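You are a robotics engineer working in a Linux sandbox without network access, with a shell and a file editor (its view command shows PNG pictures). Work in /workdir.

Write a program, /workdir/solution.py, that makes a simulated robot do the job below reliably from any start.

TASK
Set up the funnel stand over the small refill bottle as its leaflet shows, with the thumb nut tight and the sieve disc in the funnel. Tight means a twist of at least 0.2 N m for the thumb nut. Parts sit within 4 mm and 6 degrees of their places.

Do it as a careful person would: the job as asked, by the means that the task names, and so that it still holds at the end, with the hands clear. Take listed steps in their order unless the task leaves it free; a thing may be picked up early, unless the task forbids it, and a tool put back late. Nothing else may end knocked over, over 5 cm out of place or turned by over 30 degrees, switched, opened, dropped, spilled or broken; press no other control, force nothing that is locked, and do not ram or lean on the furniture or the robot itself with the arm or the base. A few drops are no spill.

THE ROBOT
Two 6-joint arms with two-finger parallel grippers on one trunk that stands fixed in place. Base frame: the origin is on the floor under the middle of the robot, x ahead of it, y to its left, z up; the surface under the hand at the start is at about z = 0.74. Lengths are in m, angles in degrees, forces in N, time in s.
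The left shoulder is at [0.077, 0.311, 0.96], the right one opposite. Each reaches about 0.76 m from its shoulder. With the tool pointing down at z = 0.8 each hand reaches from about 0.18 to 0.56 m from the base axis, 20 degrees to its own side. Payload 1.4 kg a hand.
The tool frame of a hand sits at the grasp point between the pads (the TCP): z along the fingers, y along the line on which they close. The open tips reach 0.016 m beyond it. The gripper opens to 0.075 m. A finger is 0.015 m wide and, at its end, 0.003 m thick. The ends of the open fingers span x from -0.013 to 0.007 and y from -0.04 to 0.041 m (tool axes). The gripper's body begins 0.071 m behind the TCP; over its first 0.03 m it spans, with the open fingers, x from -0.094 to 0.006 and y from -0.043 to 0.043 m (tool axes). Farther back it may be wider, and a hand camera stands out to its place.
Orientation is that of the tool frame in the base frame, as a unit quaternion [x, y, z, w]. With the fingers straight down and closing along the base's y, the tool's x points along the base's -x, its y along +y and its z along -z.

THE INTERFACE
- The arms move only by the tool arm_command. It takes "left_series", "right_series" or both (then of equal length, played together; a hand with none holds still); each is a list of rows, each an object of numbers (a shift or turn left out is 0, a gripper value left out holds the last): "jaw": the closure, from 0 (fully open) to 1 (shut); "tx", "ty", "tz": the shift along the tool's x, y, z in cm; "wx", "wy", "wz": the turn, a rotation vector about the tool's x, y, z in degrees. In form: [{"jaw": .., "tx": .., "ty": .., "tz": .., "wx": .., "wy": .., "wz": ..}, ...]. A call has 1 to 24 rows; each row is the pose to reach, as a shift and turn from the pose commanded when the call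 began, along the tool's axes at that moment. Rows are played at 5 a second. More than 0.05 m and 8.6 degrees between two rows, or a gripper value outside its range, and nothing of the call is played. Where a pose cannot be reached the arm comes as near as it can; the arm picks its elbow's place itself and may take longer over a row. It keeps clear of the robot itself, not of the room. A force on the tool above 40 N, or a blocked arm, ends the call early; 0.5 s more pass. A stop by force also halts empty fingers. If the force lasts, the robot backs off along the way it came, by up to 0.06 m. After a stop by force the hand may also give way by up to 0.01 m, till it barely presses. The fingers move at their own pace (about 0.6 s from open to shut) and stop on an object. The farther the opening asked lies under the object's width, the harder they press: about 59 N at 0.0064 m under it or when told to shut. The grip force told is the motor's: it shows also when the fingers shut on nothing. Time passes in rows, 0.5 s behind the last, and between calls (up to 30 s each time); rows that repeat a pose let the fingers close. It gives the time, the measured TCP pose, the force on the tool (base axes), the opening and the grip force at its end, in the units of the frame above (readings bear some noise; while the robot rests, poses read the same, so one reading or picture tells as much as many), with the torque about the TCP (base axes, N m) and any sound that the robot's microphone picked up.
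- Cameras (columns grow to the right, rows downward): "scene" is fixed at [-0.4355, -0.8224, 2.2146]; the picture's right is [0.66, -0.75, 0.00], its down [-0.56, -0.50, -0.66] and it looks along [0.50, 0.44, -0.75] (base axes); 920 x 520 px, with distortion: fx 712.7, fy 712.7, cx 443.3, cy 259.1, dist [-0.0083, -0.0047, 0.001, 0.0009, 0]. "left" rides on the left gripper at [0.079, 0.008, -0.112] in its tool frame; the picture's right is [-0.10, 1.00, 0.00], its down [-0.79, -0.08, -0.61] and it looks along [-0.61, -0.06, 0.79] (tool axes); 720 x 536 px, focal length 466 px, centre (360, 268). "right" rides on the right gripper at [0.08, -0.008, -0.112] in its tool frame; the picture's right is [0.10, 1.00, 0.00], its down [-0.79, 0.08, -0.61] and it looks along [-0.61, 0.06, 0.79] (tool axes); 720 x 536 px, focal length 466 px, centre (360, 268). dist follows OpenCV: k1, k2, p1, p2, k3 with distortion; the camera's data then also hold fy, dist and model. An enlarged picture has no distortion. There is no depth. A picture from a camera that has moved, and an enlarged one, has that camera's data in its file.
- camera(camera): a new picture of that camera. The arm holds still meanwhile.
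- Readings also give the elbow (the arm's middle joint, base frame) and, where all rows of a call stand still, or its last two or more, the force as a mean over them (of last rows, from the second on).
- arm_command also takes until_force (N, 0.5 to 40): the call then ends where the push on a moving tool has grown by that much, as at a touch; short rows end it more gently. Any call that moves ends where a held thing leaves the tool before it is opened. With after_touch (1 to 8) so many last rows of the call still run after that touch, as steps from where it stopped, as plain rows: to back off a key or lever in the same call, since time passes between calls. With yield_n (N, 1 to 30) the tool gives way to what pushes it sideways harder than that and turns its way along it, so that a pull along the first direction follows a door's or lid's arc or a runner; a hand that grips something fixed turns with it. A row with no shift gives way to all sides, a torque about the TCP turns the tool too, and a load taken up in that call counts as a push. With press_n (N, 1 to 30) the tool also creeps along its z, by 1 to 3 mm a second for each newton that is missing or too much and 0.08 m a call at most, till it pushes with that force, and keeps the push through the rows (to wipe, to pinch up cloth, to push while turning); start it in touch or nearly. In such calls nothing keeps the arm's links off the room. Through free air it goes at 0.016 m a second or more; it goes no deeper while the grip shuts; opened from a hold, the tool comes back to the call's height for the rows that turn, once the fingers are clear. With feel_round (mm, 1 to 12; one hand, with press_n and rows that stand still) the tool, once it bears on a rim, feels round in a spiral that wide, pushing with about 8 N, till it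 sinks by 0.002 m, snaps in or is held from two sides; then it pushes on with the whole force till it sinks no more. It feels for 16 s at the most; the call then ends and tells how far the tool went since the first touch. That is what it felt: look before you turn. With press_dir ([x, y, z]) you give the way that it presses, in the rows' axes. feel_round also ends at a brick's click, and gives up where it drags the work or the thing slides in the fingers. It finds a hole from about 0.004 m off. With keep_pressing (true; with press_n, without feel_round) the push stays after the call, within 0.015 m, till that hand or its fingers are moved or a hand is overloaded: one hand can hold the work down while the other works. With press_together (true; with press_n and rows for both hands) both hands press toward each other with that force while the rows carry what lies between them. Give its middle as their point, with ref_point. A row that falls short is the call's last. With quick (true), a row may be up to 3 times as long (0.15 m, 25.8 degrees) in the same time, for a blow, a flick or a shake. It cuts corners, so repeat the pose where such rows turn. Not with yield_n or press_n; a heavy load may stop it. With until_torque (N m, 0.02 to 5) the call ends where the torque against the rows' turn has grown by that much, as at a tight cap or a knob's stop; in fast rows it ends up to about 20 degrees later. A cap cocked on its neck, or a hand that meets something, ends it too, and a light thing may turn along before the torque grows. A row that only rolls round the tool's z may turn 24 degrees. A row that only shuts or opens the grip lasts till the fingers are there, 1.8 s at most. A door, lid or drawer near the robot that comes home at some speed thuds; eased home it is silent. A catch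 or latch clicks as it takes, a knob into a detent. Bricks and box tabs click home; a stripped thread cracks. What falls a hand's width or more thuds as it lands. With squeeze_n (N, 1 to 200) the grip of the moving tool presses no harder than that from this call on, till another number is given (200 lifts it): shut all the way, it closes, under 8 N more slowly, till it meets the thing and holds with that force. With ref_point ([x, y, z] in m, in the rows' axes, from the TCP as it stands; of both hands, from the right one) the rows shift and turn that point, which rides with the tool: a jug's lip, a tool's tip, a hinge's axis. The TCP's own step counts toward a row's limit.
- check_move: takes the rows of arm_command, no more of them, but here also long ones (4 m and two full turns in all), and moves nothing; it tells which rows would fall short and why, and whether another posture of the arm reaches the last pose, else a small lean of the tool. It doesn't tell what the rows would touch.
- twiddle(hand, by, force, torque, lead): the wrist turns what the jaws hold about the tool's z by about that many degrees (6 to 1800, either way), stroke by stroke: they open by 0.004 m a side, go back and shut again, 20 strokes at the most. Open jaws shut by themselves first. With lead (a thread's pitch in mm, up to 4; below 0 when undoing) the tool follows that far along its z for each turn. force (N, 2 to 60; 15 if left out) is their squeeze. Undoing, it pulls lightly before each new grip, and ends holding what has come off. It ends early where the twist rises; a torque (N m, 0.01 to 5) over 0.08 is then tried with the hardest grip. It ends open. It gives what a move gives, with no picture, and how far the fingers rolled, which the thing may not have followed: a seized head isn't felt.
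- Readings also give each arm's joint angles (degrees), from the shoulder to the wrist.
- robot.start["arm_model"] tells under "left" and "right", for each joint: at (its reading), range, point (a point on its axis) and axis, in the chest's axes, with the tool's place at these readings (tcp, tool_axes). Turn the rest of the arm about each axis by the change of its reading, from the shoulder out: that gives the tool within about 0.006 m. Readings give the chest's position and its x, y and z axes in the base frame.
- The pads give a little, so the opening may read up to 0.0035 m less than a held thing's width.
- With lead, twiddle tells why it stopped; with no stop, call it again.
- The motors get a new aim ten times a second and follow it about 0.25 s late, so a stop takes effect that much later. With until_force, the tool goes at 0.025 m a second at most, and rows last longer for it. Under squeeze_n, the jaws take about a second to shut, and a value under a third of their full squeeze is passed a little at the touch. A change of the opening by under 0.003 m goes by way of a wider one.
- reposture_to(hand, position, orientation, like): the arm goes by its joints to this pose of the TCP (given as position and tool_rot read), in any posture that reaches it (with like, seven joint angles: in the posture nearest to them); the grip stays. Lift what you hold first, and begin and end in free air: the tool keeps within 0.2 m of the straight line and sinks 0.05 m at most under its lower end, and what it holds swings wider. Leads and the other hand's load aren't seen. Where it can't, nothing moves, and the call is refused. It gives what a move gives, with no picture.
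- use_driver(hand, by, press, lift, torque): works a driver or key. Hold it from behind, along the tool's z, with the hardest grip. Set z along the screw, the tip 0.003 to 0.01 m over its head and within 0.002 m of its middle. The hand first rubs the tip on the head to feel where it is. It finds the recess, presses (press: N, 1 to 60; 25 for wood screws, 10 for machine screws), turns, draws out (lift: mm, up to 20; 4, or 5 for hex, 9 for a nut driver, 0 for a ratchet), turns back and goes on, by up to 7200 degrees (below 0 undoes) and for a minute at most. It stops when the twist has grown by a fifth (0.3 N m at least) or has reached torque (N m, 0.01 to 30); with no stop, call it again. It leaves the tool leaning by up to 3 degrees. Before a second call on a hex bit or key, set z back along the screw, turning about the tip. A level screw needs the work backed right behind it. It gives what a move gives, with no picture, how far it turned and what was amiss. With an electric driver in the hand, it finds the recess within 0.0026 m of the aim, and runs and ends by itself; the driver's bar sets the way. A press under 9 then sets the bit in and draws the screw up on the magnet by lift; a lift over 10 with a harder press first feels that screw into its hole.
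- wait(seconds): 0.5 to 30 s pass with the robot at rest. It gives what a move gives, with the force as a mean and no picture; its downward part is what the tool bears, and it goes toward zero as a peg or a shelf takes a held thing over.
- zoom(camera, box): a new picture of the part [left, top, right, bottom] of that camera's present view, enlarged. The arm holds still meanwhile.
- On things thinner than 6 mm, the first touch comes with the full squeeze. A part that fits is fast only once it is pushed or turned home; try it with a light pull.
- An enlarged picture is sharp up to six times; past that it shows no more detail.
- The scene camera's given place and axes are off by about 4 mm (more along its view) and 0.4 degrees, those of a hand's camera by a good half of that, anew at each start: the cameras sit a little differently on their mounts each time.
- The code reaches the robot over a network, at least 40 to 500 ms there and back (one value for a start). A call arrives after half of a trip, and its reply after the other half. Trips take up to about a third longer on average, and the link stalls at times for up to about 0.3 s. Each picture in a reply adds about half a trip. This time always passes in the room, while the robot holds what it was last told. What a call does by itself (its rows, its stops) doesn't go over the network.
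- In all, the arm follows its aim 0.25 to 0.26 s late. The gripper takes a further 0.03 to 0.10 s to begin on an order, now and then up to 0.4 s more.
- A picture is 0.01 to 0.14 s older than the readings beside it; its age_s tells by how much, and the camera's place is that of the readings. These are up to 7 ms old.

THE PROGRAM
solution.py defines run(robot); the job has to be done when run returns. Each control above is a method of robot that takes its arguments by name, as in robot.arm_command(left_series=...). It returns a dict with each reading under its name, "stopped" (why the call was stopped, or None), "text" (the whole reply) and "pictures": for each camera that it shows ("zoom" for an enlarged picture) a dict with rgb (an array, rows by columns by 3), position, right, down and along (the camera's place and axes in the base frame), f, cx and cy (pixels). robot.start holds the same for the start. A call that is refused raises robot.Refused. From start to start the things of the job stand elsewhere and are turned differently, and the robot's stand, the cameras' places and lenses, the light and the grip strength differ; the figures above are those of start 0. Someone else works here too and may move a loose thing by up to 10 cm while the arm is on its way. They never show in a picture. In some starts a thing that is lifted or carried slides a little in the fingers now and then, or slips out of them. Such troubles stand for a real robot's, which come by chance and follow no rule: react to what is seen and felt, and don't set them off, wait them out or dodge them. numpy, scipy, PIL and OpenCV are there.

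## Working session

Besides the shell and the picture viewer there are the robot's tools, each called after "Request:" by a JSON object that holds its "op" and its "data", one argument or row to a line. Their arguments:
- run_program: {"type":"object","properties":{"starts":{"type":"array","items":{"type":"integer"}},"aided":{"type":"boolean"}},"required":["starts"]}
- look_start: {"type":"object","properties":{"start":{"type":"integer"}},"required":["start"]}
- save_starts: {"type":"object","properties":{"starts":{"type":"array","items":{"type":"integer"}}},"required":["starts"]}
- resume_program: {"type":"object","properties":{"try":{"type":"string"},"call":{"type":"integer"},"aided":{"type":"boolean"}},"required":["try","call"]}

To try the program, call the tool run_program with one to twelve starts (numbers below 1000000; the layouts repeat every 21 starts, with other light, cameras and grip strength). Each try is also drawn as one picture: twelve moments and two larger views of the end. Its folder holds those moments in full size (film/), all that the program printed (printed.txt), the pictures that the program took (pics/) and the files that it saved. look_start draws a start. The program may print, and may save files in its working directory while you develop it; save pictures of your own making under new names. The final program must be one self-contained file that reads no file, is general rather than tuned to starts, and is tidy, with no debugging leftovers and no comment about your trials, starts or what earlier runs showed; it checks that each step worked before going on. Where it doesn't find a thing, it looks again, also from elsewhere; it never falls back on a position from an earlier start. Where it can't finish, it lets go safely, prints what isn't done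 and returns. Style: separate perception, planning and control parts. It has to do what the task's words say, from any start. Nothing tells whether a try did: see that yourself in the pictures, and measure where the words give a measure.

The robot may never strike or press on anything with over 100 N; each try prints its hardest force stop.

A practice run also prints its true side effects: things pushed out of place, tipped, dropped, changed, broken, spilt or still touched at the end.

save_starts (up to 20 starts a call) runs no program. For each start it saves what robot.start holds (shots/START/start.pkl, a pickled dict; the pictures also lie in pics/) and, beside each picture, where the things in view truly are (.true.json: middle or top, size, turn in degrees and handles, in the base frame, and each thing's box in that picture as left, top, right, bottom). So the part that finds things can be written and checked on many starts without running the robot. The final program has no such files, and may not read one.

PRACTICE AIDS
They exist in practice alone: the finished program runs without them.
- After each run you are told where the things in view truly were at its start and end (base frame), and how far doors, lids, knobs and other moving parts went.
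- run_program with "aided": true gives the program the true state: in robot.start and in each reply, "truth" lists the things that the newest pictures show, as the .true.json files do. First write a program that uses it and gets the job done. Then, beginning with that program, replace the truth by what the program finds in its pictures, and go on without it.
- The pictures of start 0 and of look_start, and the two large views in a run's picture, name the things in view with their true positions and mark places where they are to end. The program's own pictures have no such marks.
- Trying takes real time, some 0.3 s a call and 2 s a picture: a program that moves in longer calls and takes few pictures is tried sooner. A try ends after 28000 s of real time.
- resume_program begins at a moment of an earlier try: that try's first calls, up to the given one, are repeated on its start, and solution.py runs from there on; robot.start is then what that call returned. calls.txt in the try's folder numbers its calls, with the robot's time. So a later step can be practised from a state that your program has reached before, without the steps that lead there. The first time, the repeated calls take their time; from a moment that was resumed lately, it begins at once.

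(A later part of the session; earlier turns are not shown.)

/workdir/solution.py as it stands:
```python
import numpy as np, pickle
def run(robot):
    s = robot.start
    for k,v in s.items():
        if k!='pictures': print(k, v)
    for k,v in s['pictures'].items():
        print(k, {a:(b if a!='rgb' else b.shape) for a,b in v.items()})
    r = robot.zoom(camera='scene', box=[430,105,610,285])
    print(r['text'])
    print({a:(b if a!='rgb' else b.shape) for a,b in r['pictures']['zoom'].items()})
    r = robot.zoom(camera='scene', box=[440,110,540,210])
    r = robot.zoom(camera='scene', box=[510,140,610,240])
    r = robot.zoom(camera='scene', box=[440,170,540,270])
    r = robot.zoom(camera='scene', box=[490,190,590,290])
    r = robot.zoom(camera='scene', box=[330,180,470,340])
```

```bash
cd /workdir && mkdir -p dev
cat > dev/lib0.py <<'EOF'
import numpy as np, pickle, time
from scipy.spatial.transform import Rotation as Rot
np.set_printoptions(precision=4,suppress=True,linewidth=200)
def rv(v): return Rot.from_rotvec(v).as_matrix()
def logR(R): return Rot.from_matrix(R).as_rotvec()
def pose(p,R):
    T=np.eye(4);T[:3,:3]=R;T[:3,3]=p;return T
DOWN=np.diag([-1.,1,-1])
def toolR(yaw,lean=0):
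    return rv([0,0,np.radians(yaw)])@rv([0,-np.radians(lean),0])@DOWN
LIM=np.array([[-148,173],[-88,118],[2,175],[-88,88],[2,178],[-118,118.]])
def ik(hand,T):
    sg=1 if hand=='left' else -1
    R=T[:3,:3];W=T[:3,3]+R@[-0.044,0,-0.1663]-[0.06,0.3*sg,0.96]
    az=np.arctan2(W[1],W[0]);er=np.array([np.cos(az),np.sin(az),0]);n=np.array([-er[1],er[0],0])
    z=R[:,2];s=z@n;d=z-s*n;d/=np.linalg.norm(d)
    pitch=np.arctan2(d@er,d[2])%(2*np.pi)
    a5=np.cross(d,n)
    roll=np.arctan2(np.cross(-a5,R[:,0])@z,-a5@R[:,0])
    P=W-0.074*d;r=P@er-0.02;h=P[2];D=np.hypot(r,h)
    c=(D*D-0.264**2-0.2522**2)/(2*0.264*0.2522)
    if abs(c)>1: return None
    e=np.arccos(c);q2=np.arctan2(r,h)-np.arctan2(0.2522*np.sin(e),0.264+0.2522*np.cos(e))
    q3=e+np.radians(13.76)
    return np.degrees([-sg*az,q2,q3,pitch-q2-q3,np.pi/2+sg*np.arcsin(s),-sg*roll])
def margin(hand,T):
    q=ik(hand,T)
    if q is None: return -99
    return min((q-LIM[:,0]).min(),(LIM[:,1]-q).min(),q[2]-13.76)
class Arm:
    def __init__(s,robot,hand):
        s.robot=robot;s.hand=hand;s.take(robot.start);s.cmd=s.T.copy()
    def take(s,r):
        h=s.hand;s.r=r
        s.T=pose(r[h+'_position'],Rot.from_quat(r[h+'_tool_rot']).as_matrix())
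        s.f=np.array(r[h+'_ft_force']);s.m=np.array(r[h+'_wrist_torque']);s.w=r[h+'_grip_width'];s.gf=r[h+'_grip_force']
        s.q=np.delete(r[h+'_joint angles'],2)
    def play(s,Ts,jaw=None,**kw):
        for i in range(0,len(Ts),24):
            rows=[]
            for T in Ts[i:i+24]:
                D=np.linalg.inv(s.cmd)@T;t=D[:3,3]*100;w=np.degrees(logR(D[:3,:3]))
                row=dict(zip(('tx','ty','tz','wx','wy','wz'),map(float,[*t,*w])))
                if jaw is not None: row['jaw']=jaw
                rows.append(row)
            r=s.robot.arm_command(**{s.hand+'_series':rows},**kw)
            s.take(r);s.cmd=T.copy()
            if r['stopped']:
                print('STOPPED',r['stopped']);s.cmd=s.T.copy();break
        return r
    def line(s,T,step=0.03,ang=6,hold=0,**kw):
        d=T[:3,3]-s.cmd[:3,3];w=logR(T[:3,:3]@s.cmd[:3,:3].T)
        n=int(max(1,np.ceil(np.linalg.norm(d)/step),np.ceil(np.degrees(np.linalg.norm(w))/ang)))
        return s.play([pose(s.cmd[:3,3]+d*k/n,rv(w*k/n)@s.cmd[:3,:3]) for k in range(1,n+1)]+[T]*hold,**kw)
    def err(s,T):
        return T[:3,3]-s.T[:3,3],logR(T[:3,:3]@s.T[:3,:3].T)
    def say(s,tag,T=None):
        e,w=s.err(s.cmd if T is None else T)
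        print(f"{tag} t={s.r['time']:.1f} p={s.T[:3,3]} e={(e*1000).round(1)} w={np.degrees(w).round(1)} f={s.f} m={s.m} q={s.q} g={s.w},{s.gf}")
    def settle(s,T,n=3,gain=1,say=False,**kw):
        for i in range(n):
            e,w=s.err(T)
            s.line(pose(s.cmd[:3,3]+gain*e,rv(gain*w)@s.cmd[:3,:3]),**kw)
            if say: s.say('  settle',T)
def lookT(target,yaw,lean,dist,up=0.0):
    R=toolR(yaw,lean)
    al=rv([0,np.radians(up),0])@np.array([-0.61,0,0.79])
    return pose(np.array(target)-R@al*dist-R@[0.08,0,-0.112],R)
EOF
python3 -c "
import sys;sys.path.insert(0,'dev')
from lib0 import *
for s in (0,1,9):
    d=pickle.load(open(f'shots/{s}/start.pkl','rb'))
    for a in ('left','right'):
        print(ik(a,pose(d[a+'_position'],Rot.from_quat(d[a+'_tool_rot']).as_matrix())).round(1),d[a+'_joint angles'])
"
cat dev/lib0.py > solution.py; cat >> solution.py <<'EOF'
def run(robot):
    L=Arm(robot,'left');R=Arm(robot,'right')
    r=L.line(L.cmd);print(r['text']);print(r['pictures'].keys());L.say('hold')
    print(robot.check_move(left_series=[dict(tx=-40,tz=5)])['text'])
    T=pose([0.33,0.3,1.0],toolR(0,10))
    L.line(T);L.say('mv',T);L.settle(T,4,say=True)
    for d in ([1,0,0],[1,0,0],[1,0,0],[1,0,0],[-1,0,0],[-1,0,0],[-1,0,0],[-1,0,0],[-1,0,0],[-1,0,0],[0,1,0],[0,1,0],[0,1,0],[0,1,0],[0,-1,0],[0,-1,0],[0,-1,0],[0,-1,0],[0,-1,0],[0,-1,0],[0,0,1],[0,0,1],[0,0,1],[0,0,1],[0,0,-1],[0,0,-1],[0,0,-1],[0,0,-1],[0,0,-1],[0,0,-1]):
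        L.line(pose(L.cmd[:3,3]+0.002*np.array(d),L.cmd[:3,:3]));L.say(f'step {d}')
    r=robot.wait(seconds=2);L.take(r);L.say('wait')
    log=[]
    B=[0.52,-0.05,0.76]
    for yaw,lean,dist in ((20,0,0.3),(50,0,0.3),(20,-20,0.25),(-10,10,0.3),(80,0,0.3),(30,25,0.3)):
        T=lookT(B,yaw,lean,dist,10)
        print(yaw,lean,dist,T[:3,3],margin('right',T))
        if margin('right',T)<2: continue
        R.line(T);R.say('mv',T);R.settle(T,1,say=True)
        r=robot.camera(camera='right');log.append(r)
    pickle.dump(log,open('log.pkl','wb'))
EOF
```

```text
[-32.8   5.  100.1  74.9  90.7 -32.8] [-32.9, 5.0, 0.0, 100.1, 74.9, 90.6, -32.8]
[-33.8   5.1 100.   74.6  90.6 -33.9] [-33.8, 5.0, 0.0, 100.0, 74.6, 90.6, -33.9]
[ 7.7  2.5 93.6 83.7 90.3  7.7] [7.7, 2.6, 0.0, 93.6, 83.7, 90.2, 7.7]
[47.1 23.2 76.9 79.6 89.8 46.8] [47.1, 23.2, 0.0, 77.0, 79.6, 89.8, 46.9]
[44.2 17.2 84.9 77.5 90.2 43.9] [44.2, 17.1, 0.0, 85.0, 77.5, 90.3, 44.1]
[17.2 14.9 88.  76.9 89.6 17.2] [17.2, 14.9, 0.0, 88.0, 76.9, 89.6, 17.2]
```

Request:
{"op": "run_program", "data": {
  "starts": [15]
}}

```text
start 15: the program ran to its end; ended at 41 s after 44 calls; force stops 0; side effects: none; picture: runs/004_start15/film.png
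truly, at the start (base frame, m): drip cup middle [0.374, 0.019, 0.749], turned -87.0 degrees; small refill bottle middle [0.49, -0.277, 0.802], turned 39.0 degrees; square post middle [0.56, 0.16, 0.849], turned -90.0 degrees; ring arm middle [0.421, 0.236, 0.746], turned 87.0 degrees; small orange funnel middle [0.484, 0.263, 0.779], turned 8.0 degrees; sieve disc middle [0.39, -0.199, 0.755], turned -17.0 degrees; thumb nut middle [0.506, 0.088, 0.747], turned 147.0 degrees; funnel holder middle [0.56, 0.21, 0.78], turned -90.0 degrees; funnel stand base middle [0.52, -0.05, 0.774], turned -90.0 degrees
truly, at the end (base frame, m): drip cup middle [0.374, 0.019, 0.749], turned -87.0 degrees; small refill bottle middle [0.49, -0.277, 0.802], turned 39.0 degrees; square post middle [0.56, 0.16, 0.849], turned -90.0 degrees; ring arm middle [0.421, 0.236, 0.746], turned 87.0 degrees; small orange funnel middle [0.484, 0.263, 0.779], turned 8.0 degrees; thumb nut middle [0.506, 0.088, 0.747], turned 147.0 degrees; funnel stand base middle [0.52, -0.05, 0.774], turned -90.0 degrees; funnel holder middle [0.56, 0.21, 0.78], turned -90.0 degrees; funnel stand leaflet middle [0.78, -0.016, 0.873], turned -91.0 degrees
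1,0.0
step [0, 0, 1] t=24.9 p=[0.3265 0.2959 1.004 ] e=[-0.4  0.2  1.8] w=[0.2 0.  0.1] f=[-0.7  1.1 -1.5] m=[ 0.01  0.   -0.03] q=[ 0.8 -0.8 99.  71.6 89.9  0.7] g=0.0751,0.1
step [0, 0, 1] t=25.7 p=[0.3267 0.2955 1.0074] e=[-0.6  0.6  0.4] w=[0.2 0.1 0. ] f=[-1.9 -0.3 -2.4] m=[ 0.03 -0.06  0.  ] q=[ 0.8 -0.8 98.3 72.2 89.9  0.7] g=0.0751,0.0
step [0, 0, -1] t=26.5 p=[0.3266 0.2952 1.0072] e=[-0.5  0.9 -1.4] w=[0.2 0.1 0.1] f=[-0.5  0.7 -0.4] m=[0. 0. 0.] q=[ 0.8 -0.8 98.3 72.2 90.   0.8] g=0.0751,0.1
step [0, 0, -1] t=27.4 p=[0.3262 0.2953 1.0056] e=[-0.1  0.8 -1.8] w=[ 0.2 -0.1  0.1] f=[ 0.8 -0.1  0.4] m=[-0.01  0.04 -0.06] q=[ 0.8 -0.8 98.7 72.  90.   0.8] g=0.0751,0.0
step [0, 0, -1] t=28.2 p=[0.3255 0.2953 1.0019] e=[ 0.6  0.8 -0.1] w=[ 0.2 -0.3  0.1] f=[1.5 1.7 1.6] m=[ 0.    0.07 -0.01] q=[ 0.8 -0.8 99.5 71.4 89.9  0.8] g=0.0751,0.0
step [0, 0, -1] t=29.1 p=[0.325  0.2954 0.9999] e=[ 1.1  0.7 -0.1] w=[ 0.2 -0.4  0.1] f=[ 1.6 -0.4  0.1] m=[-0.04  0.05 -0.03] q=[  0.8  -0.8 100.   71.1  90.    0.8] g=0.0751,0.0
step [0, 0, -1] t=29.9 p=[0.3242 0.2966 0.9979] e=[ 1.9 -0.5 -0.1] w=[ 0.2 -0.4 -0.1] f=[-3.3  0.1 -3. ] m=[-0.04 -0.05  0.06] q=[  0.6  -0.9 100.6  70.6  89.9   0.7] g=0.0751,0.0
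step [0, 0, -1] t=30.7 p=[0.3248 0.2959 0.9968] e=[ 1.3  0.2 -1. ] w=[ 0.2 -0.4  0. ] f=[ 1.  -0.1  1.4] m=[0.   0.05 0.02] q=[  0.7  -0.9 100.8  70.4  89.9   0.7] g=0.0751,0.0
wait t=33.4 p=[0.3248 0.2959 0.9968] e=[ 1.3  0.2 -1. ] w=[ 0.2 -0.4  0. ] f=[ 1.2 -0.9  0.5] m=[-0.02  0.03  0.03] q=[  0.7  -0.9 100.8  70.4  89.9   0.7] g=0.0751,0.0
20 0 0.3 [ 0.4645 -0.0702  0.9132] -99
50 0 0.3 [ 0.482  -0.0952  0.9132] -99
20 -20 0.25 [ 0.5233 -0.0488  0.8747] -99
-10 10 0.3 [ 0.4365 -0.0353  0.9006] 18.745652621850624
mv t=36.8 p=[ 0.4363 -0.0342  0.9022] e=[ 0.2 -1.1 -1.6] w=[-0.5 -0.  -0. ] f=[-9.9 -8.4 -2. ] m=[ 0.08 -0.07  0.06] q=[33.8 45.4 58.  69.1 96.5 43.4] g=0.0746,0.1
  settle t=37.6 p=[ 0.4365 -0.0351  0.9012] e=[ 0.  -0.2 -0.6] w=[ 0.1  0.1 -0.1] f=[-2.2 -2.2 -0.2] m=[0.05 0.06 0.04] q=[33.9 45.6 57.8 69.2 96.9 43.4] g=0.0746,0.1
80 0 0.3 [ 0.5097 -0.1082  0.9132] -99
30 25 0.3 [ 0.4176 -0.1091  0.8739] 59.495808707575065
mv t=40.1 p=[ 0.4168 -0.1095  0.8709] e=[0.8 0.4 3. ] w=[ 0.2 -0.2 -0. ] f=[ 6.7  4.2 -0.9] m=[-0.05  0.03 -0.04] q=[ 28.   20.5 106.6  28.2  89.2  -1.9] g=0.0746,0.1
  settle t=40.9 p=[ 0.4167 -0.11    0.873 ] e=[0.9 0.9 0.9] w=[ 0.3 -0.1  0. ] f=[ 6.   4.3 -2. ] m=[ 0.02 -0.06 -0.02] q=[ 28.   20.1 106.6  28.5  89.3  -1.9] g=0.0746,0.1
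```

```bash
cd /workdir && head -48 runs/004_start15/printed.txt | cut -c1-220; ls runs/004_start15 runs/004_start15/pics
```

```text
time: 0.8
left_position: [0.3295, 0.2146, 0.9777]
left_tool_rot: [-0.001, 1.0, -0.001, -0.006]
left_ft_force: [-0.6, -0.1, -0.2]
left_mean force: [-0.22, 0.14, 0.08]
left_wrist_torque: [0.03, -0.05, -0.01]
left_grip_width: 0.0751
left_grip_force: 0.1
left_joint angles: [15.1, 12.1, 0.0, 91.8, 76.8, 89.7, 15.2]
left_elbow: [0.1344, 0.2811, 1.2206]
right_position: [0.2868, -0.4206, 0.9743]
right_tool_rot: [0.0, 1.0, -0.008, -0.005]
right_ft_force: [1.0, 0.5, -0.4]
right_mean force: [-0.43, 0.18, -0.07]
right_wrist_torque: [0.0, -0.01, -0.03]
right_grip_width: 0.0746
right_grip_force: 0.1
right_joint angles: [-23.4, 5.5, 0.0, 100.2, 74.5, 91.0, -23.4]
right_elbow: [0.1021, -0.3197, 1.2249]
left joints allow a turn about the tool's z of: [140.0, -100.0]
chest position: [0.0001, -0.0, 0.96]
chest axes: [[1.0, 0.0, 0.0], [0.0, 1.0, 0.0], [0.0, 0.0, 1.0]]
dict_keys([])
hold t=0.8 p=[0.3295 0.2146 0.9777] e=[ 0.  -0.1  0. ] w=[0. 0. 0.] f=[-0.6 -0.1 -0.2] m=[ 0.03 -0.05 -0.01] q=[15.1 12.1 91.8 76.8 89.7 15.2] g=0.0751,0.1
left hand would fall short: row 1 (row 1: joint 4 at its end (1 is at the shoulder); short by 0.278 m and 0.0 degrees; no clear posture reaches the last pose from here)
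mv t=2.2 p=[0.33   0.2994 1.0002] e=[ 0.   0.6 -0.2] w=[-0.  -0.2  0.1] f=[ 2.7 -1.1  1.9] m=[0.06 0.12 0.09] q=[ 0.1  0.3 98.8 71.2 90.   0. ] g=0.0751,0.1
  settle t=3.0 p=[0.3298 0.2995 1.    ] e=[0.2 0.5 0. ] w=[-0.1 -0.1  0.2] f=[1.2 0.  0.9] m=[0.   0.03 0.  ] q=[ 0.2  0.1 99.  71.  90.1  0. ] g=0.0751,0.0
  settle t=3.9 p=[0.3301 0.3006 1.    ] e=[-0.1 -0.6  0. ] w=[ 0.1  0.1 -0.2] f=[ 1.3 -0.2  1. ] m=[ 0.02  0.05 -0.02] q=[-0.2 -0.1 99.2 70.7 89.9  0. ] g=0.0751,0.1
  settle t=4.7 p=[0.33   0.3004 1.    ] e=[ 0.  -0.4  0. ] w=[ 0.   0.1 -0.1] f=[-0.8  0.9  0.3] m=[ 0.   -0.01  0.  ] q=[-0.1  0.  99.2 70.8 90.   0. ] g=0.0751,0.1
  settle t=5.6 p=[0.3298 0.2995 1.0003] e=[ 0.2  0.5 -0.3] w=[-0.   0.1  0.1] f=[-3.6  0.9 -3.2] m=[-0.04 -0.09 -0.04] q=[ 0.1  0.  99.2 70.8 90.   0. ] g=0.0751,0.0
step [1, 0, 0] t=6.4 p=[0.3306 0.3    1.    ] e=[ 1.5  0.1 -0.2] w=[ 0.1 -0.2  0. ] f=[-1.8  0.  -1. ] m=[-0.01  0.06 -0.01] q=[ 0.   0.1 99.  70.8 89.9  0. ] g=0.0751,0.0
step [1, 0, 0] t=7.2 p=[0.3335 0.2995 1.0007] e=[ 0.6  0.6 -0.9] w=[-0.   0.   0.1] f=[-1.8 -0.3 -1.3] m=[ 0.02 -0.05  0.  ] q=[ 0.1  0.7 98.3 70.8 90.   0. ] g=0.0751,0.1
step [1, 0, 0] t=8.1 p=[0.3348 0.2996 1.0004] e=[ 1.3  0.5 -0.6] w=[ 0.1 -0.1  0.1] f=[-1.6 -0.4 -0.8] m=[-0.02 -0.02  0.01] q=[ 0.1  1.  98.1 70.9 90.   0. ] g=0.0751,0.1
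step [1, 0, 0] t=8.9 p=[0.3357 0.2995 1.0001] e=[ 2.4  0.6 -0.3] w=[ 0.1 -0.2  0.1] f=[-2.2 -0.8 -0.9] m=[ 0.   -0.03 -0.04] q=[ 0.1  1.3 97.9 70.9 90.   0. ] g=0.0751,0.0
step [-1, 0, 0] t=9.8 p=[0.3356 0.2997 1.0001] e=[ 0.5  0.4 -0.3] w=[ 0.1 -0.2  0. ] f=[ 0.   0.1 -0.7] m=[-0.04 -0.04 -0.03] q=[ 0.   1.3 97.9 70.9 89.9  0. ] g=0.0751,0.1
step [-1, 0, 0] t=10.6 p=[0.3345 0.2994 0.9995] e=[-0.4  0.7  0.3] w=[-0.  -0.3  0.1] f=[ 3.  -0.3  1.4] m=[-0.01  0.05 -0.05] q=[ 0.1  1.  98.2 70.8 90.   0. ] g=0.0751,0.1
step [-1, 0, 0] t=11.4 p=[0.3333 0.2994 1.    ] e=[-1.2  0.7 -0.2] w=[ 0.1 -0.2  0.1] f=[ 0.8 -0.1  2.1] m=[-0.02  0.02  0.02] q=[ 0.1  0.8 98.4 70.8 90.   0. ] g=0.0751,0.0
step [-1, 0, 0] t=12.3 p=[0.3313 0.2999 1.0001] e=[-1.2  0.2 -0.3] w=[ 0.1 -0.2  0. ] f=[-1.6  0.7 -3.9] m=[-0.02 -0.11  0.06] q=[ 0.   0.3 98.8 70.8 89.9  0. ] g=0.0751,0.1
step [-1, 0, 0] t=13.1 p=[0.3292 0.2992 1.0002] e=[-1.1  0.9 -0.4] w=[-0.  -0.1  0.1] f=[ 0.2  0.5 -1. ] m=[-0.05 -0.09 -0.07] q=[ 0.1 -0.2 99.3 70.8 90.   0. ] g=0.0751,0.1
step [-1, 0, 0] t=13.9 p=[0.3266 0.2997 0.9998] e=[-0.5  0.4  0. ] w=[ 0.1 -0.2  0. ] f=[ 1.8 -0.2  0.4] m=[-0.01  0.01  0.03] q=[ 0.  -0.7 99.9 70.8 89.9  0. ] g=0.0751,0.0
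step [0, 1, 0] t=14.8 p=[0.3265 0.3006 1.0006] e=[-0.4  1.5 -0.8] w=[-0.  0.  0.] f=[-0.3  0.2 -2.8] m=[ 0.01 -0.01  0.01] q=[-0.2 -0.9 99.9 70.8 89.9 -0.1] g=0.0751,0.1
step [0, 1, 0] t=15.6 p=[0.3264 0.303  1.0005] e=[-0.3  1.1 -0.7] w=[ 0.   0.  -0.1] f=[ 1.9 -1.2  2.1] m=[0.   0.01 0.06] q=[-0.6 -0.9 99.9 70.8 89.9 -0.5] g=0.0751,0.1
step [0, 1, 0] t=16.5 p=[0.3263 0.3054 1.0004] e=[-0.2  0.7 -0.6] w=[-0.1  0.  -0.1] f=[ 1.3 -0.8  1.3] m=[0.01 0.   0.01] q=[ -1.1  -0.9 100.   70.8  89.9  -0.9] g=0.0751,0.1
step [0, 1, 0] t=17.3 p=[0.3253 0.3082 0.9994] e=[ 0.8 -0.1  0.4] w=[-0.2 -0.2 -0.1] f=[ 1.6 -1.1  0.6] m=[0.02 0.   0.04] q=[ -1.6  -0.9 100.2  70.8  89.9  -1.5] g=0.0751,0.0
step [0, -1, 0] t=18.1 p=[0.3253 0.3074 0.9995] e=[ 0.8 -1.3  0.3] w=[-0.2 -0.2  0.1] f=[-0.1 -0.6  0.5] m=[ 0.03 -0.03 -0.03] q=[ -1.4  -0.9 100.2  70.8  89.9  -1.4] g=0.0751,0.0
step [0, -1, 0] t=19.0 p=[0.3253 0.306  0.9996] e=[ 0.8 -1.9  0.2] w=[-0.1 -0.2  0.1] f=[-0.6  0.3 -1.1] m=[ 0.03 -0.01  0.  ] q=[ -1.1  -0.9 100.2  70.8  89.9  -1.2] g=0.0751,0.1
step [0, -1, 0] t=19.8 p=[0.3254 0.3031 0.9995] e=[ 0.7 -1.   0.3] w=[-0.1 -0.2  0.1] f=[-0.5  0.2 -1.5] m=[ 0.03 -0.04 -0.03] q=[ -0.6  -0.9 100.2  70.8  89.9  -0.7] g=0.0751,0.0
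step [0, -1, 0] t=20.6 p=[0.3256 0.3014 0.9993] e=[ 0.5 -1.3  0.5] w=[-0.  -0.2  0.1] f=[-1.1  1.3 -1.8] m=[-0.02  0.01 -0.08] q=[ -0.3  -0.9 100.2  70.8  90.   -0.4] g=0.0751,0.1
runs/004_start15:
calls.txt
film
film.png
log.pkl
pics
printed.txt
solution.py

runs/004_start15/pics:
000_left.json
000_left.png
000_right.json
000_right.png
000_scene.json
000_scene.png
047_right.json
047_right.png
050_right.json
050_right.png
```

```bash
cd /workdir && python3 -c "
import cv2,numpy as np
cv2.imwrite('tmp/a.png',np.hstack([cv2.imread('runs/004_start15/pics/%s_right.png'%s) for s in ('047','050')]))"
```

```text
(no output)
```

View /workdir/tmp/a.png

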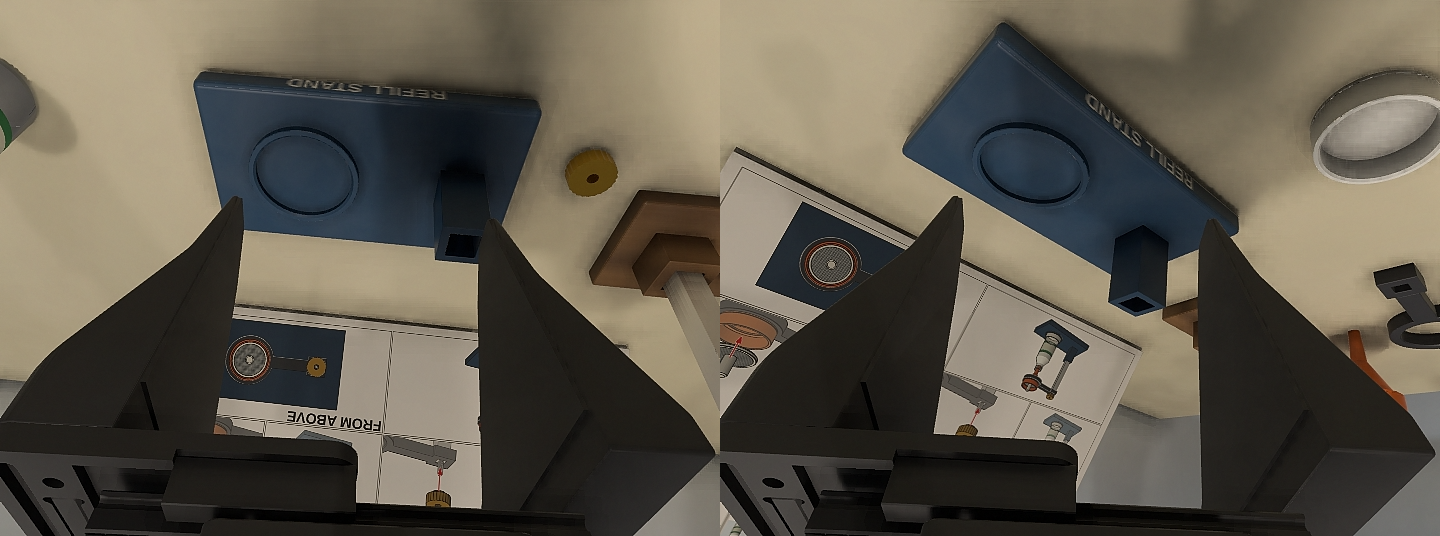

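```bash
cd /workdir && cat >> dev/lib0.py <<'EOF'
def proj(c,P):
    d=np.atleast_2d(P)-c['position'];x=d@c['right']/(d@c['along']);y=d@c['down']/(d@c['along'])
    return np.c_[c['cx']+c['f']*x,c['cy']+c.get('fy',c['f'])*y]
def zoom_at(robot,name,c,P,size):
    u,v=proj(c,P)[0];h,w=c['rgb'].shape[:2]
    r=size*c['f']/np.linalg.norm(np.array(P)-c['position'])/2
    r=max(r,h/12);rx=r*w/h
    u=min(max(u,rx),w-rx);v=min(max(v,r),h-r)
    return robot.zoom(camera=name,box=[int(u-rx),int(v-r),int(u+rx),int(v+r)])
EOF
cat dev/lib0.py > solution.py; cat >> solution.py <<'EOF'
def run(robot):
    L=Arm(robot,'left');R=Arm(robot,'right')
    L.line(pose([0.25,0.5,1.0],toolR(30)));R.line(pose([0.25,-0.5,1.0],toolR(-30)))
    r=robot.camera(camera='scene');c=r['pictures']['scene'];log=[]
    tr={t['name'].split()[-1]:t for t in r['truth']}
    for k in ('cup','bottle','post','arm','funnel','disc','nut','base'):
        if k not in tr: continue
        P=np.array(tr[k]['centre'])
        z=zoom_at(robot,'scene',c,P,max(tr[k]['size'])*1.1);log.append((k,z['pictures']['zoom'],tr))
    P=np.array(tr['post']['centre'])+[0,0,0.08]
    z=zoom_at(robot,'scene',c,P,0.03);log.append(('top',z['pictures']['zoom'],tr))
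    pickle.dump(log,open('log.pkl','wb'))
EOF
```

```text
(no output)
```

Request:
{"op": "run_program", "data": {
  "starts": [12,19,15],
  "aided": true
}}

```text
start 12: the program ran to its end; ended at 8 s after 11 calls; force stops 0; side effects: none; picture: runs/005_start12/film.png
truly, at the start (base frame, m): drip cup middle [0.331, -0.043, 0.749], turned -94.0 degrees; small refill bottle middle [0.382, -0.134, 0.802], turned 110.0 degrees; square post middle [0.49, 0.173, 0.849], turned -109.0 degrees; ring arm middle [0.302, 0.132, 0.746], turned 78.0 degrees; small orange funnel middle [0.568, 0.218, 0.779], turned -42.0 degrees; sieve disc middle [0.522, -0.286, 0.755], turned -36.0 degrees; thumb nut middle [0.693, 0.159, 0.747], turned -124.0 degrees; funnel stand base middle [0.52, -0.1, 0.774], turned -90.0 degrees; funnel holder middle [0.506, 0.22, 0.78], turned -109.0 degrees; funnel stand leaflet middle [0.747, -0.155, 0.873], turned -79.0 degrees
truly, at the end (base frame, m): drip cup middle [0.331, -0.043, 0.749], turned -94.0 degrees; small refill bottle middle [0.382, -0.134, 0.802], turned 110.0 degrees; square post middle [0.49, 0.173, 0.849], turned -109.0 degrees; ring arm middle [0.302, 0.132, 0.746], turned 78.0 degrees; small orange funnel middle [0.568, 0.218, 0.779], turned -42.0 degrees; sieve disc middle [0.522, -0.286, 0.755], turned -36.0 degrees; thumb nut middle [0.693, 0.159, 0.747], turned -124.0 degrees

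start 19: the program ran to its end; ended at 5 s after 11 calls; force stops 0; side effects: none; picture: runs/005_start19/film.png
truly, at the start (base frame, m): drip cup middle [0.406, 0.113, 0.749], turned -76.0 degrees; small refill bottle middle [0.364, -0.181, 0.802], turned -175.0 degrees; square post middle [0.539, 0.119, 0.849], turned -107.0 degrees; ring arm middle [0.285, 0.169, 0.746], turned 127.0 degrees; small orange funnel middle [0.391, 0.249, 0.779], turned -50.0 degrees; sieve disc middle [0.527, -0.363, 0.755], turned 111.0 degrees; thumb nut middle [0.234, -0.074, 0.747], turned -88.0 degrees; funnel holder middle [0.553, 0.167, 0.78], turned -107.0 degrees; funnel stand base middle [0.47, -0.05, 0.774], turned -90.0 degrees
truly, at the end (base frame, m): drip cup middle [0.406, 0.113, 0.749], turned -76.0 degrees; small refill bottle middle [0.364, -0.181, 0.802], turned -175.0 degrees; square post middle [0.539, 0.119, 0.849], turned -107.0 degrees; ring arm middle [0.285, 0.169, 0.746], turned 127.0 degrees; small orange funnel middle [0.391, 0.249, 0.779], turned -50.0 degrees; sieve disc middle [0.527, -0.363, 0.755], turned 111.0 degrees; thumb nut middle [0.234, -0.074, 0.747], turned -88.0 degrees

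start 15: the program ran to its end; ended at 6 s after 11 calls; force stops 0; side effects: none; picture: runs/005_start15/film.png
truly, at the start (base frame, m): drip cup middle [0.374, 0.019, 0.749], turned -87.0 degrees; small refill bottle middle [0.49, -0.277, 0.802], turned 39.0 degrees; square post middle [0.56, 0.16, 0.849], turned -90.0 degrees; ring arm middle [0.421, 0.236, 0.746], turned 87.0 degrees; small orange funnel middle [0.484, 0.263, 0.779], turned 8.0 degrees; sieve disc middle [0.39, -0.199, 0.755], turned -17.0 degrees; thumb nut middle [0.506, 0.088, 0.747], turned 147.0 degrees; funnel holder middle [0.56, 0.21, 0.78], turned -90.0 degrees; funnel stand base middle [0.52, -0.05, 0.774], turned -90.0 degrees
truly, at the end (base frame, m): drip cup middle [0.374, 0.019, 0.749], turned -87.0 degrees; small refill bottle middle [0.49, -0.277, 0.802], turned 39.0 degrees; square post middle [0.56, 0.16, 0.849], turned -90.0 degrees; ring arm middle [0.421, 0.236, 0.746], turned 87.0 degrees; small orange funnel middle [0.484, 0.263, 0.779], turned 8.0 degrees; sieve disc middle [0.39, -0.199, 0.755], turned -17.0 degrees; thumb nut middle [0.506, 0.088, 0.747], turned 147.0 degrees
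```

```bash
cd /workdir && python3 -c "
import cv2,numpy as np,pickle
ims=[]
for s in (12,19):
    log=pickle.load(open(f'runs/005_start{s}/log.pkl','rb'))
    for k,c,tr in log:
        im=c['rgb'][:,:,::-1];h,w=im.shape[:2]
        if s==19 and k in('post','base','top','bottle','arm','funnel','cup') or s==12 and k in ('bottle','funnel','disc','top','nut'):
            ims.append(cv2.resize(im[:,w//2-h//2:w//2+h//2],(480,480)))
cv2.imwrite('tmp/a.png',np.vstack([np.hstack(ims[i:i+4]) for i in (0,4,8)]))"
```

```text
Traceback (most recent call last):
  File "<string>", line 10, in <module>
    cv2.imwrite('tmp/a.png',np.vstack([np.hstack(ims[i:i+4]) for i in (0,4,8)]))
                            ~~~~~~~~~^^^^^^^^^^^^^^^^^^^^^^^^^^^^^^^^^^^^^^^^^^
ValueError: all the input array dimensions except for the concatenation axis must match exactly, but along dimension 1, the array at index 0 has size 1920 and the array at index 2 has size 1440
```

View /workdir/tmp/a.png

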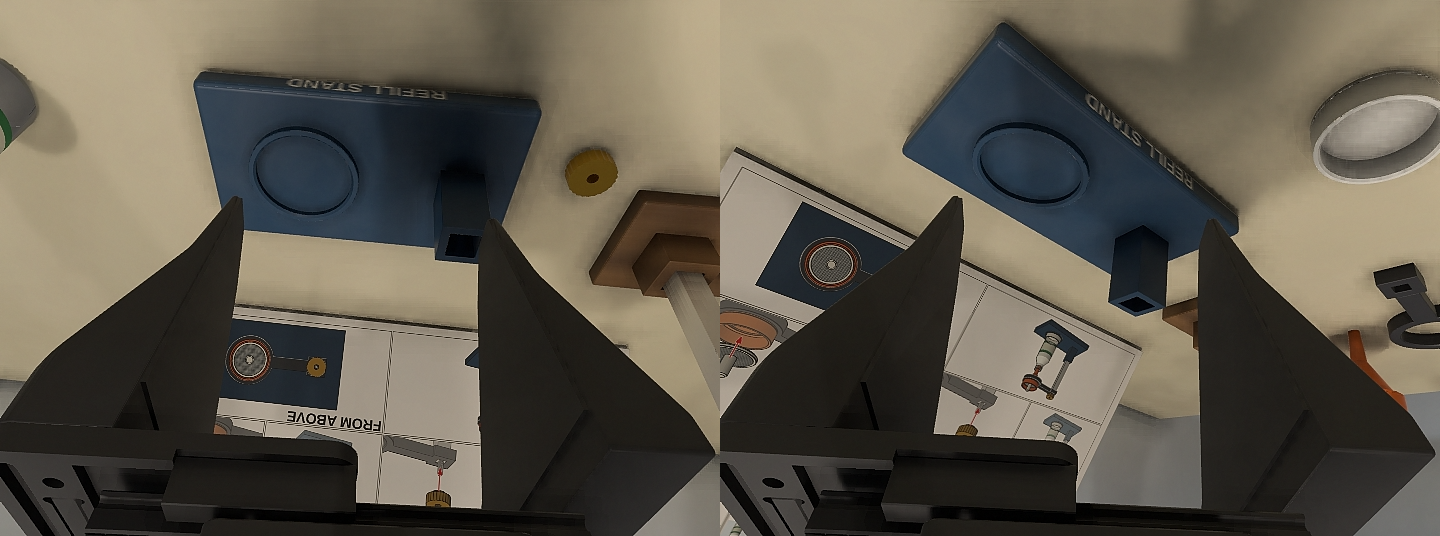

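```bash
cd /workdir && cat > dev/vis.py <<'EOF'
import cv2,numpy as np
def mosaic(ims,cols,size=None,path='tmp/a.png',labels=None):
    """ims: BGR images; size=(w,h) of each tile"""
    if size is None: size=ims[0].shape[1::-1]
    out=[]
    for i,im in enumerate(ims):
        s=min(size[0]/im.shape[1],size[1]/im.shape[0])
        im=cv2.resize(np.ascontiguousarray(im),(int(im.shape[1]*s),int(im.shape[0]*s)),interpolation=cv2.INTER_AREA if s<1 else cv2.INTER_LINEAR)
        t=np.zeros((size[1],size[0],3),np.uint8);t[:im.shape[0],:im.shape[1]]=im
        if labels: cv2.putText(t,str(labels[i]),(3,14),0,0.5,(0,255,255),1,cv2.LINE_AA)
        out.append(t)
    while len(out)%cols: out.append(np.zeros_like(out[0]))
    cv2.imwrite(path,np.vstack([np.hstack(out[i:i+cols]) for i in range(0,len(out),cols)]))
def sq(im):
    h,w=im.shape[:2];return im[:,w//2-h//2:w//2+h//2]
EOF
python3 -c "
import sys;sys.path.insert(0,'dev')
from vis import *
import pickle
ims=[]
for s in (12,19):
    log=pickle.load(open(f'runs/005_start{s}/log.pkl','rb'))
    for k,c,tr in log:
        if s==19 and k in('post','base','top','bottle','arm','funnel','cup') or s==12 and k in ('bottle','funnel','disc','top','nut'):
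            ims.append(sq(c['rgb'][:,:,::-1]))
mosaic(ims,4,(450,450))"
```

```text
(no output)
```

View /workdir/tmp/a.png

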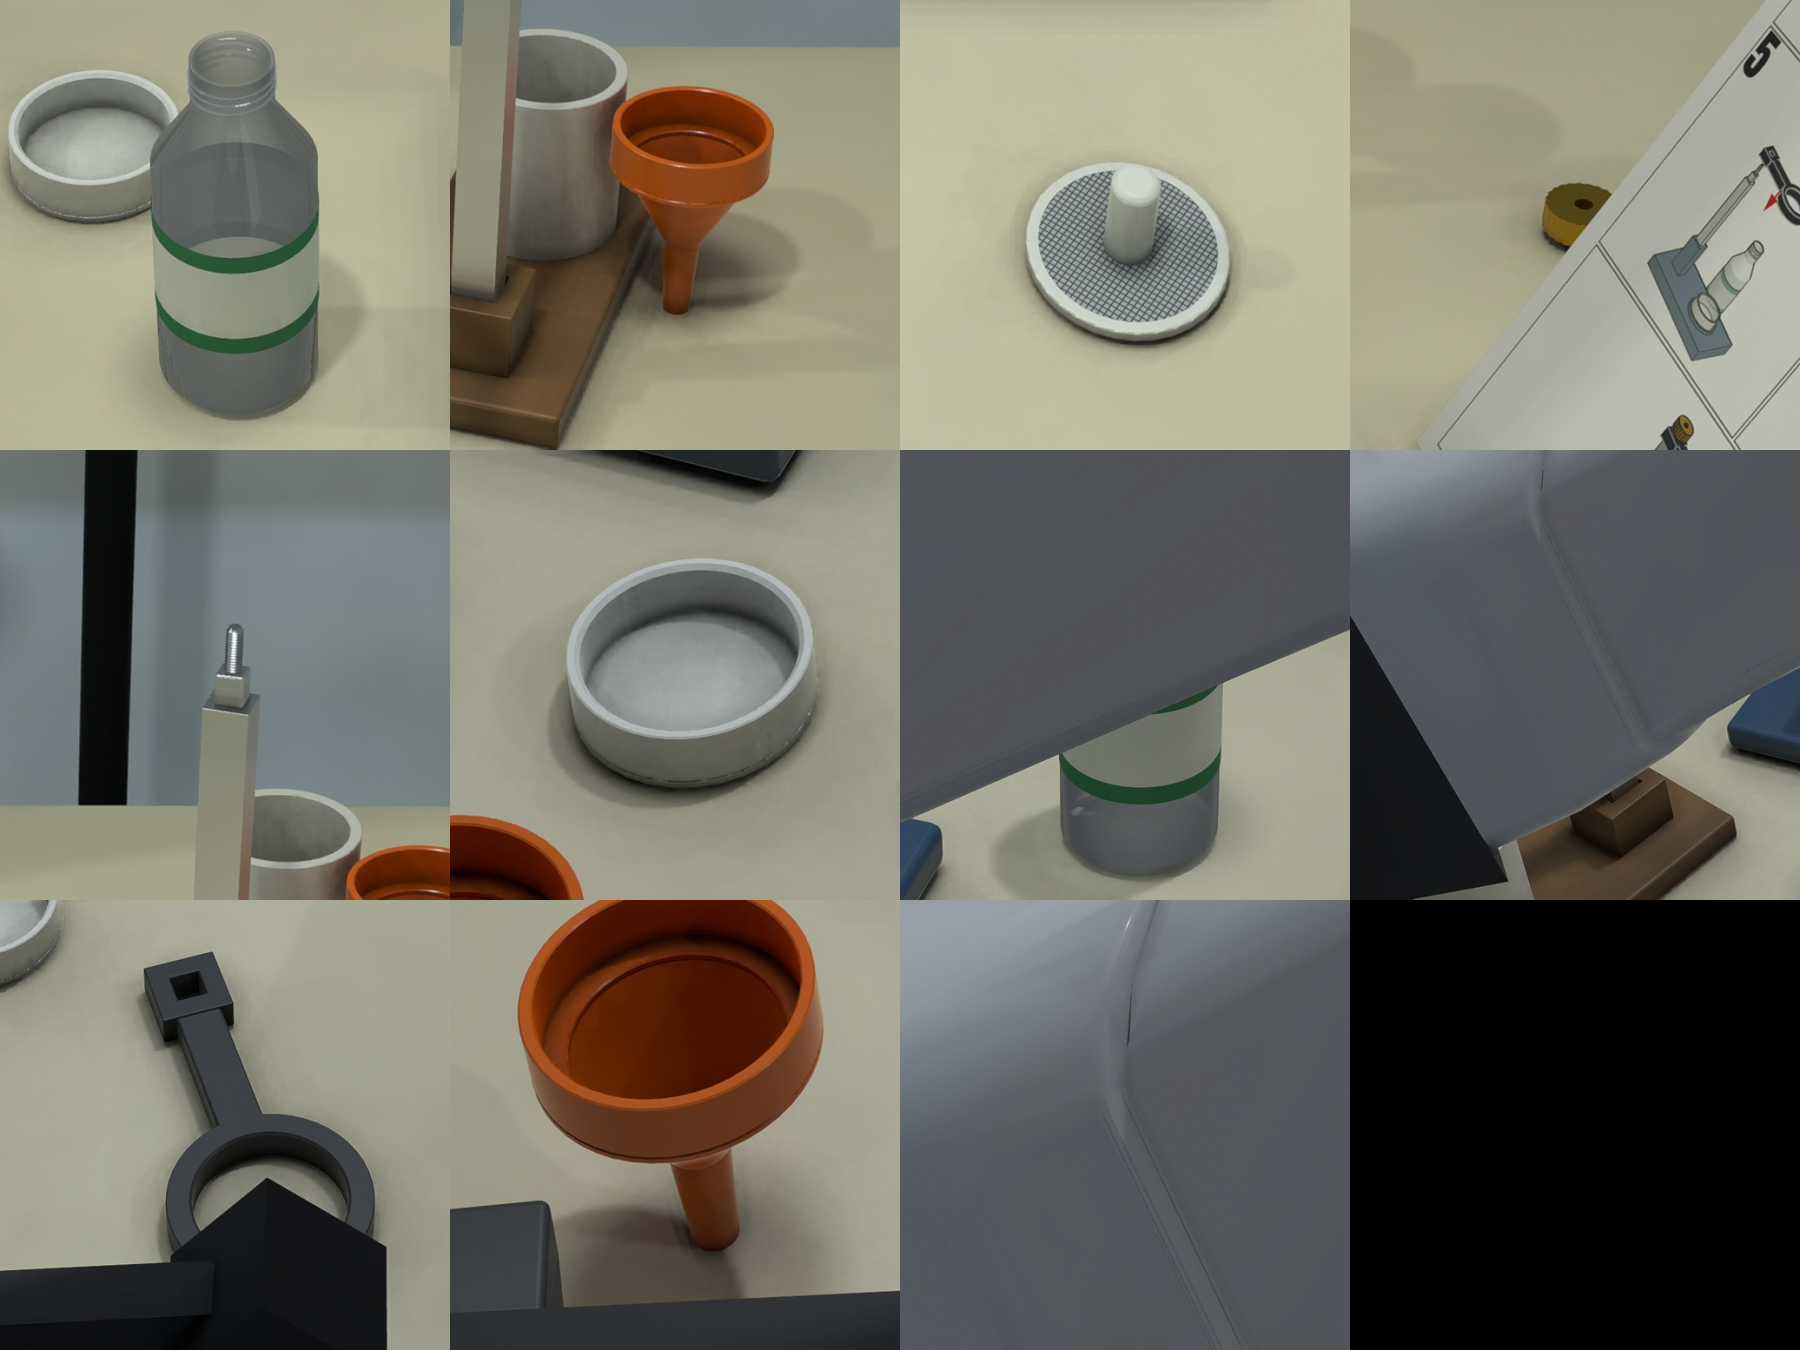

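```bash
cd /workdir && cat >> dev/lib0.py <<'EOF'
HANDPTS=np.array([[0,.04,.016],[0,-.04,.016],[-.094,.045,-.071],[-.094,-.045,-.071],[.1,0,-.112],[.08,0,-.09],[0,.06,-.071],[0,-.06,-.071]])
def low(T): return (HANDPTS@T[:3,:3].T+T[:3,3])[:,2].min()
def safe_go(A,T,zs=0.98):
    a=A.cmd.copy();b=T.copy()
    a[2,3]+=max(0,zs-low(a));b[2,3]+=max(0,zs-low(b))
    if a[2,3]>A.cmd[2,3]+1e-4: A.line(a,step=0.04)
    A.line(b,step=0.04,ang=8)
    if b[2,3]>T[2,3]+1e-4: A.line(T,step=0.03)
EOF
cat dev/lib0.py > solution.py; cat >> solution.py <<'EOF'
def run(robot):
    L=Arm(robot,'left');R=Arm(robot,'right')
    home={'left':pose([0.25,0.5,1.0],toolR(30)),'right':pose([0.25,-0.5,1.0],toolR(-30))}
    L.line(home['left']);R.line(home['right'])
    r=robot.camera(camera='scene');log=[]
    tr={t['name'].split()[-1]:t for t in r['truth']}
    B=np.array([0.52,-0.05,0.76]) if 'base' not in tr else np.array(tr['base']['centre'])
    rng=np.random.default_rng(1)
    for A in (R,L):
        sg=1 if A is L else -1
        az=np.degrees(np.arctan2(B[1]-0.3*sg,B[0]-0.06));n=0
        while n<30:
            T=lookT(B,az+rng.uniform(-90,90),rng.uniform(-45,35),rng.uniform(0.25,0.45),rng.uniform(12,18))
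            c=T[:3,3]+T[:3,:3]@[0.08,0,-0.112]
            Q=rv(rng.normal(size=3)*[0.3,0.3,0.1]);T=pose(B+Q@(T[:3,3]-B),Q@T[:3,:3])
            if margin(A.hand,T)<4 or low(T)<0.965: continue
            ok=True
            for k in np.linspace(0,1,12):
                M=pose(A.cmd[:3,3]*(1-k)+T[:3,3]*k,rv(logR(T[:3,:3]@A.cmd[:3,:3].T)*k)@A.cmd[:3,:3])
                ok&=margin(A.hand,M)>1 and low(M)>0.955
            if not ok: continue
            q0=A.q.copy();A.line(T,step=0.04,ang=7);n+=1
            r=robot.camera(camera=A.hand);A.take(r)
            log.append(dict(hand=A.hand,T=A.T,q=A.q,q0=q0,cam=r['pictures'][A.hand],f=A.f,m=A.m,B=B,cmd=A.cmd))
        A.line(pose(A.cmd[:3,3]+[-0.05,0,0.03],A.cmd[:3,:3]));A.line(home[A.hand])
    pickle.dump(log,open('log.pkl','wb'))
EOF
```

```text
(no output)
```

Request:
{"op": "run_program", "data": {
  "starts": [15,7,14],
  "aided": true
}}

```text
start 15: the program crashed; ended at 8 s after 5 calls; force stops 0; side effects: none; picture: runs/006_start15/film.png
truly, at the start (base frame, m): drip cup middle [0.374, 0.019, 0.749], turned -87.0 degrees; small refill bottle middle [0.49, -0.277, 0.802], turned 39.0 degrees; square post middle [0.56, 0.16, 0.849], turned -90.0 degrees; ring arm middle [0.421, 0.236, 0.746], turned 87.0 degrees; small orange funnel middle [0.484, 0.263, 0.779], turned 8.0 degrees; sieve disc middle [0.39, -0.199, 0.755], turned -17.0 degrees; thumb nut middle [0.506, 0.088, 0.747], turned 147.0 degrees; funnel holder middle [0.56, 0.21, 0.78], turned -90.0 degrees; funnel stand base middle [0.52, -0.05, 0.774], turned -90.0 degrees
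truly, at the end (base frame, m): drip cup middle [0.374, 0.019, 0.749], turned -87.0 degrees; small refill bottle middle [0.49, -0.277, 0.802], turned 39.0 degrees; square post middle [0.56, 0.16, 0.849], turned -90.0 degrees; ring arm middle [0.421, 0.236, 0.746], turned 87.0 degrees; small orange funnel middle [0.484, 0.263, 0.779], turned 8.0 degrees; sieve disc middle [0.39, -0.199, 0.755], turned -17.0 degrees; thumb nut middle [0.506, 0.088, 0.747], turned 147.0 degrees; funnel stand base middle [0.52, -0.05, 0.774], turned -90.0 degrees; funnel holder middle [0.56, 0.21, 0.78], turned -90.0 degrees; funnel stand leaflet middle [0.78, -0.016, 0.873], turned -91.0 degrees
Traceback (most recent call last):
  File "solution.py", line 108, in run
    r=robot.camera(camera=A.hand);A.take(r)
                                  ~~~~~~^^^
  File "solution.py", line 35, in take
    s.T=pose(r[h+'_position'],Rot.from_quat(r[h+'_tool_rot']).as_matrix())
             ~^^^^^^^^^^^^^^^
KeyError: 'right_position'

start 7: the program crashed; ended at 11 s after 5 calls; force stops 0; side effects: none; picture: runs/006_start7/film.png
truly, at the start (base frame, m): drip cup middle [0.312, -0.021, 0.749], turned -117.0 degrees; small refill bottle middle [0.349, -0.147, 0.802], turned 163.0 degrees; square post middle [0.553, 0.151, 0.849], turned -69.0 degrees; ring arm middle [0.306, 0.188, 0.746], turned 78.0 degrees; small orange funnel middle [0.575, -0.043, 0.779], turned -15.0 degrees; sieve disc middle [0.49, -0.375, 0.755], turned 71.0 degrees; thumb nut middle [0.346, -0.245, 0.747], turned 113.0 degrees; funnel stand base middle [0.47, -0.05, 0.774], turned -90.0 degrees; funnel holder middle [0.535, 0.197, 0.78], turned -69.0 degrees
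truly, at the end (base frame, m): drip cup middle [0.312, -0.021, 0.749], turned -117.0 degrees; small refill bottle middle [0.349, -0.147, 0.802], turned 163.0 degrees; square post middle [0.553, 0.151, 0.849], turned -69.0 degrees; ring arm middle [0.306, 0.188, 0.746], turned 78.0 degrees; small orange funnel middle [0.575, -0.043, 0.779], turned -15.0 degrees; sieve disc middle [0.49, -0.375, 0.755], turned 71.0 degrees; thumb nut middle [0.346, -0.245, 0.747], turned 113.0 degrees; funnel stand base middle [0.47, -0.05, 0.774], turned -90.0 degrees; funnel holder middle [0.535, 0.197, 0.78], turned -69.0 degrees; funnel stand leaflet middle [0.737, -0.067, 0.873], turned -91.0 degrees
Traceback (most recent call last):
  File "solution.py", line 108, in run
    r=robot.camera(camera=A.hand);A.take(r)
                                  ~~~~~~^^^
  File "solution.py", line 35, in take
    s.T=pose(r[h+'_position'],Rot.from_quat(r[h+'_tool_rot']).as_matrix())
             ~^^^^^^^^^^^^^^^
KeyError: 'right_position'

start 14: the program crashed; ended at 8 s after 5 calls; force stops 0; side effects: none; picture: runs/006_start14/film.png
truly, at the start (base frame, m): drip cup middle [0.317, 0.003, 0.749], turned -133.0 degrees; small refill bottle middle [0.39, -0.248, 0.802], turned 32.0 degrees; square post middle [0.528, 0.247, 0.849], turned -85.0 degrees; ring arm middle [0.26, 0.222, 0.746], turned 165.0 degrees; small orange funnel middle [0.39, 0.222, 0.779], turned 116.0 degrees; sieve disc middle [0.545, -0.298, 0.755], turned 150.0 degrees; thumb nut middle [0.633, 0.169, 0.747], turned -139.0 degrees; funnel holder middle [0.524, 0.297, 0.78], turned -85.0 degrees; funnel stand base middle [0.47, 0.0, 0.774], turned -90.0 degrees
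truly, at the end (base frame, m): drip cup middle [0.317, 0.003, 0.749], turned -133.0 degrees; small refill bottle middle [0.39, -0.248, 0.802], turned 32.0 degrees; square post middle [0.528, 0.247, 0.849], turned -85.0 degrees; ring arm middle [0.26, 0.222, 0.746], turned 165.0 degrees; small orange funnel middle [0.39, 0.222, 0.779], turned 116.0 degrees; sieve disc middle [0.545, -0.298, 0.755], turned 150.0 degrees; thumb nut middle [0.633, 0.169, 0.747], turned -139.0 degrees; funnel stand base middle [0.47, 0.0, 0.774], turned -90.0 degrees; funnel stand leaflet middle [0.721, -0.099, 0.873], turned -87.0 degrees; funnel holder middle [0.524, 0.297, 0.78], turned -85.0 degrees
Traceback (most recent call last):
  File "solution.py", line 108, in run
    r=robot.camera(camera=A.hand);A.take(r)
                                  ~~~~~~^^^
  File "solution.py", line 35, in take
    s.T=pose(r[h+'_position'],Rot.from_quat(r[h+'_tool_rot']).as_matrix())
             ~^^^^^^^^^^^^^^^
KeyError: 'right_position'
```

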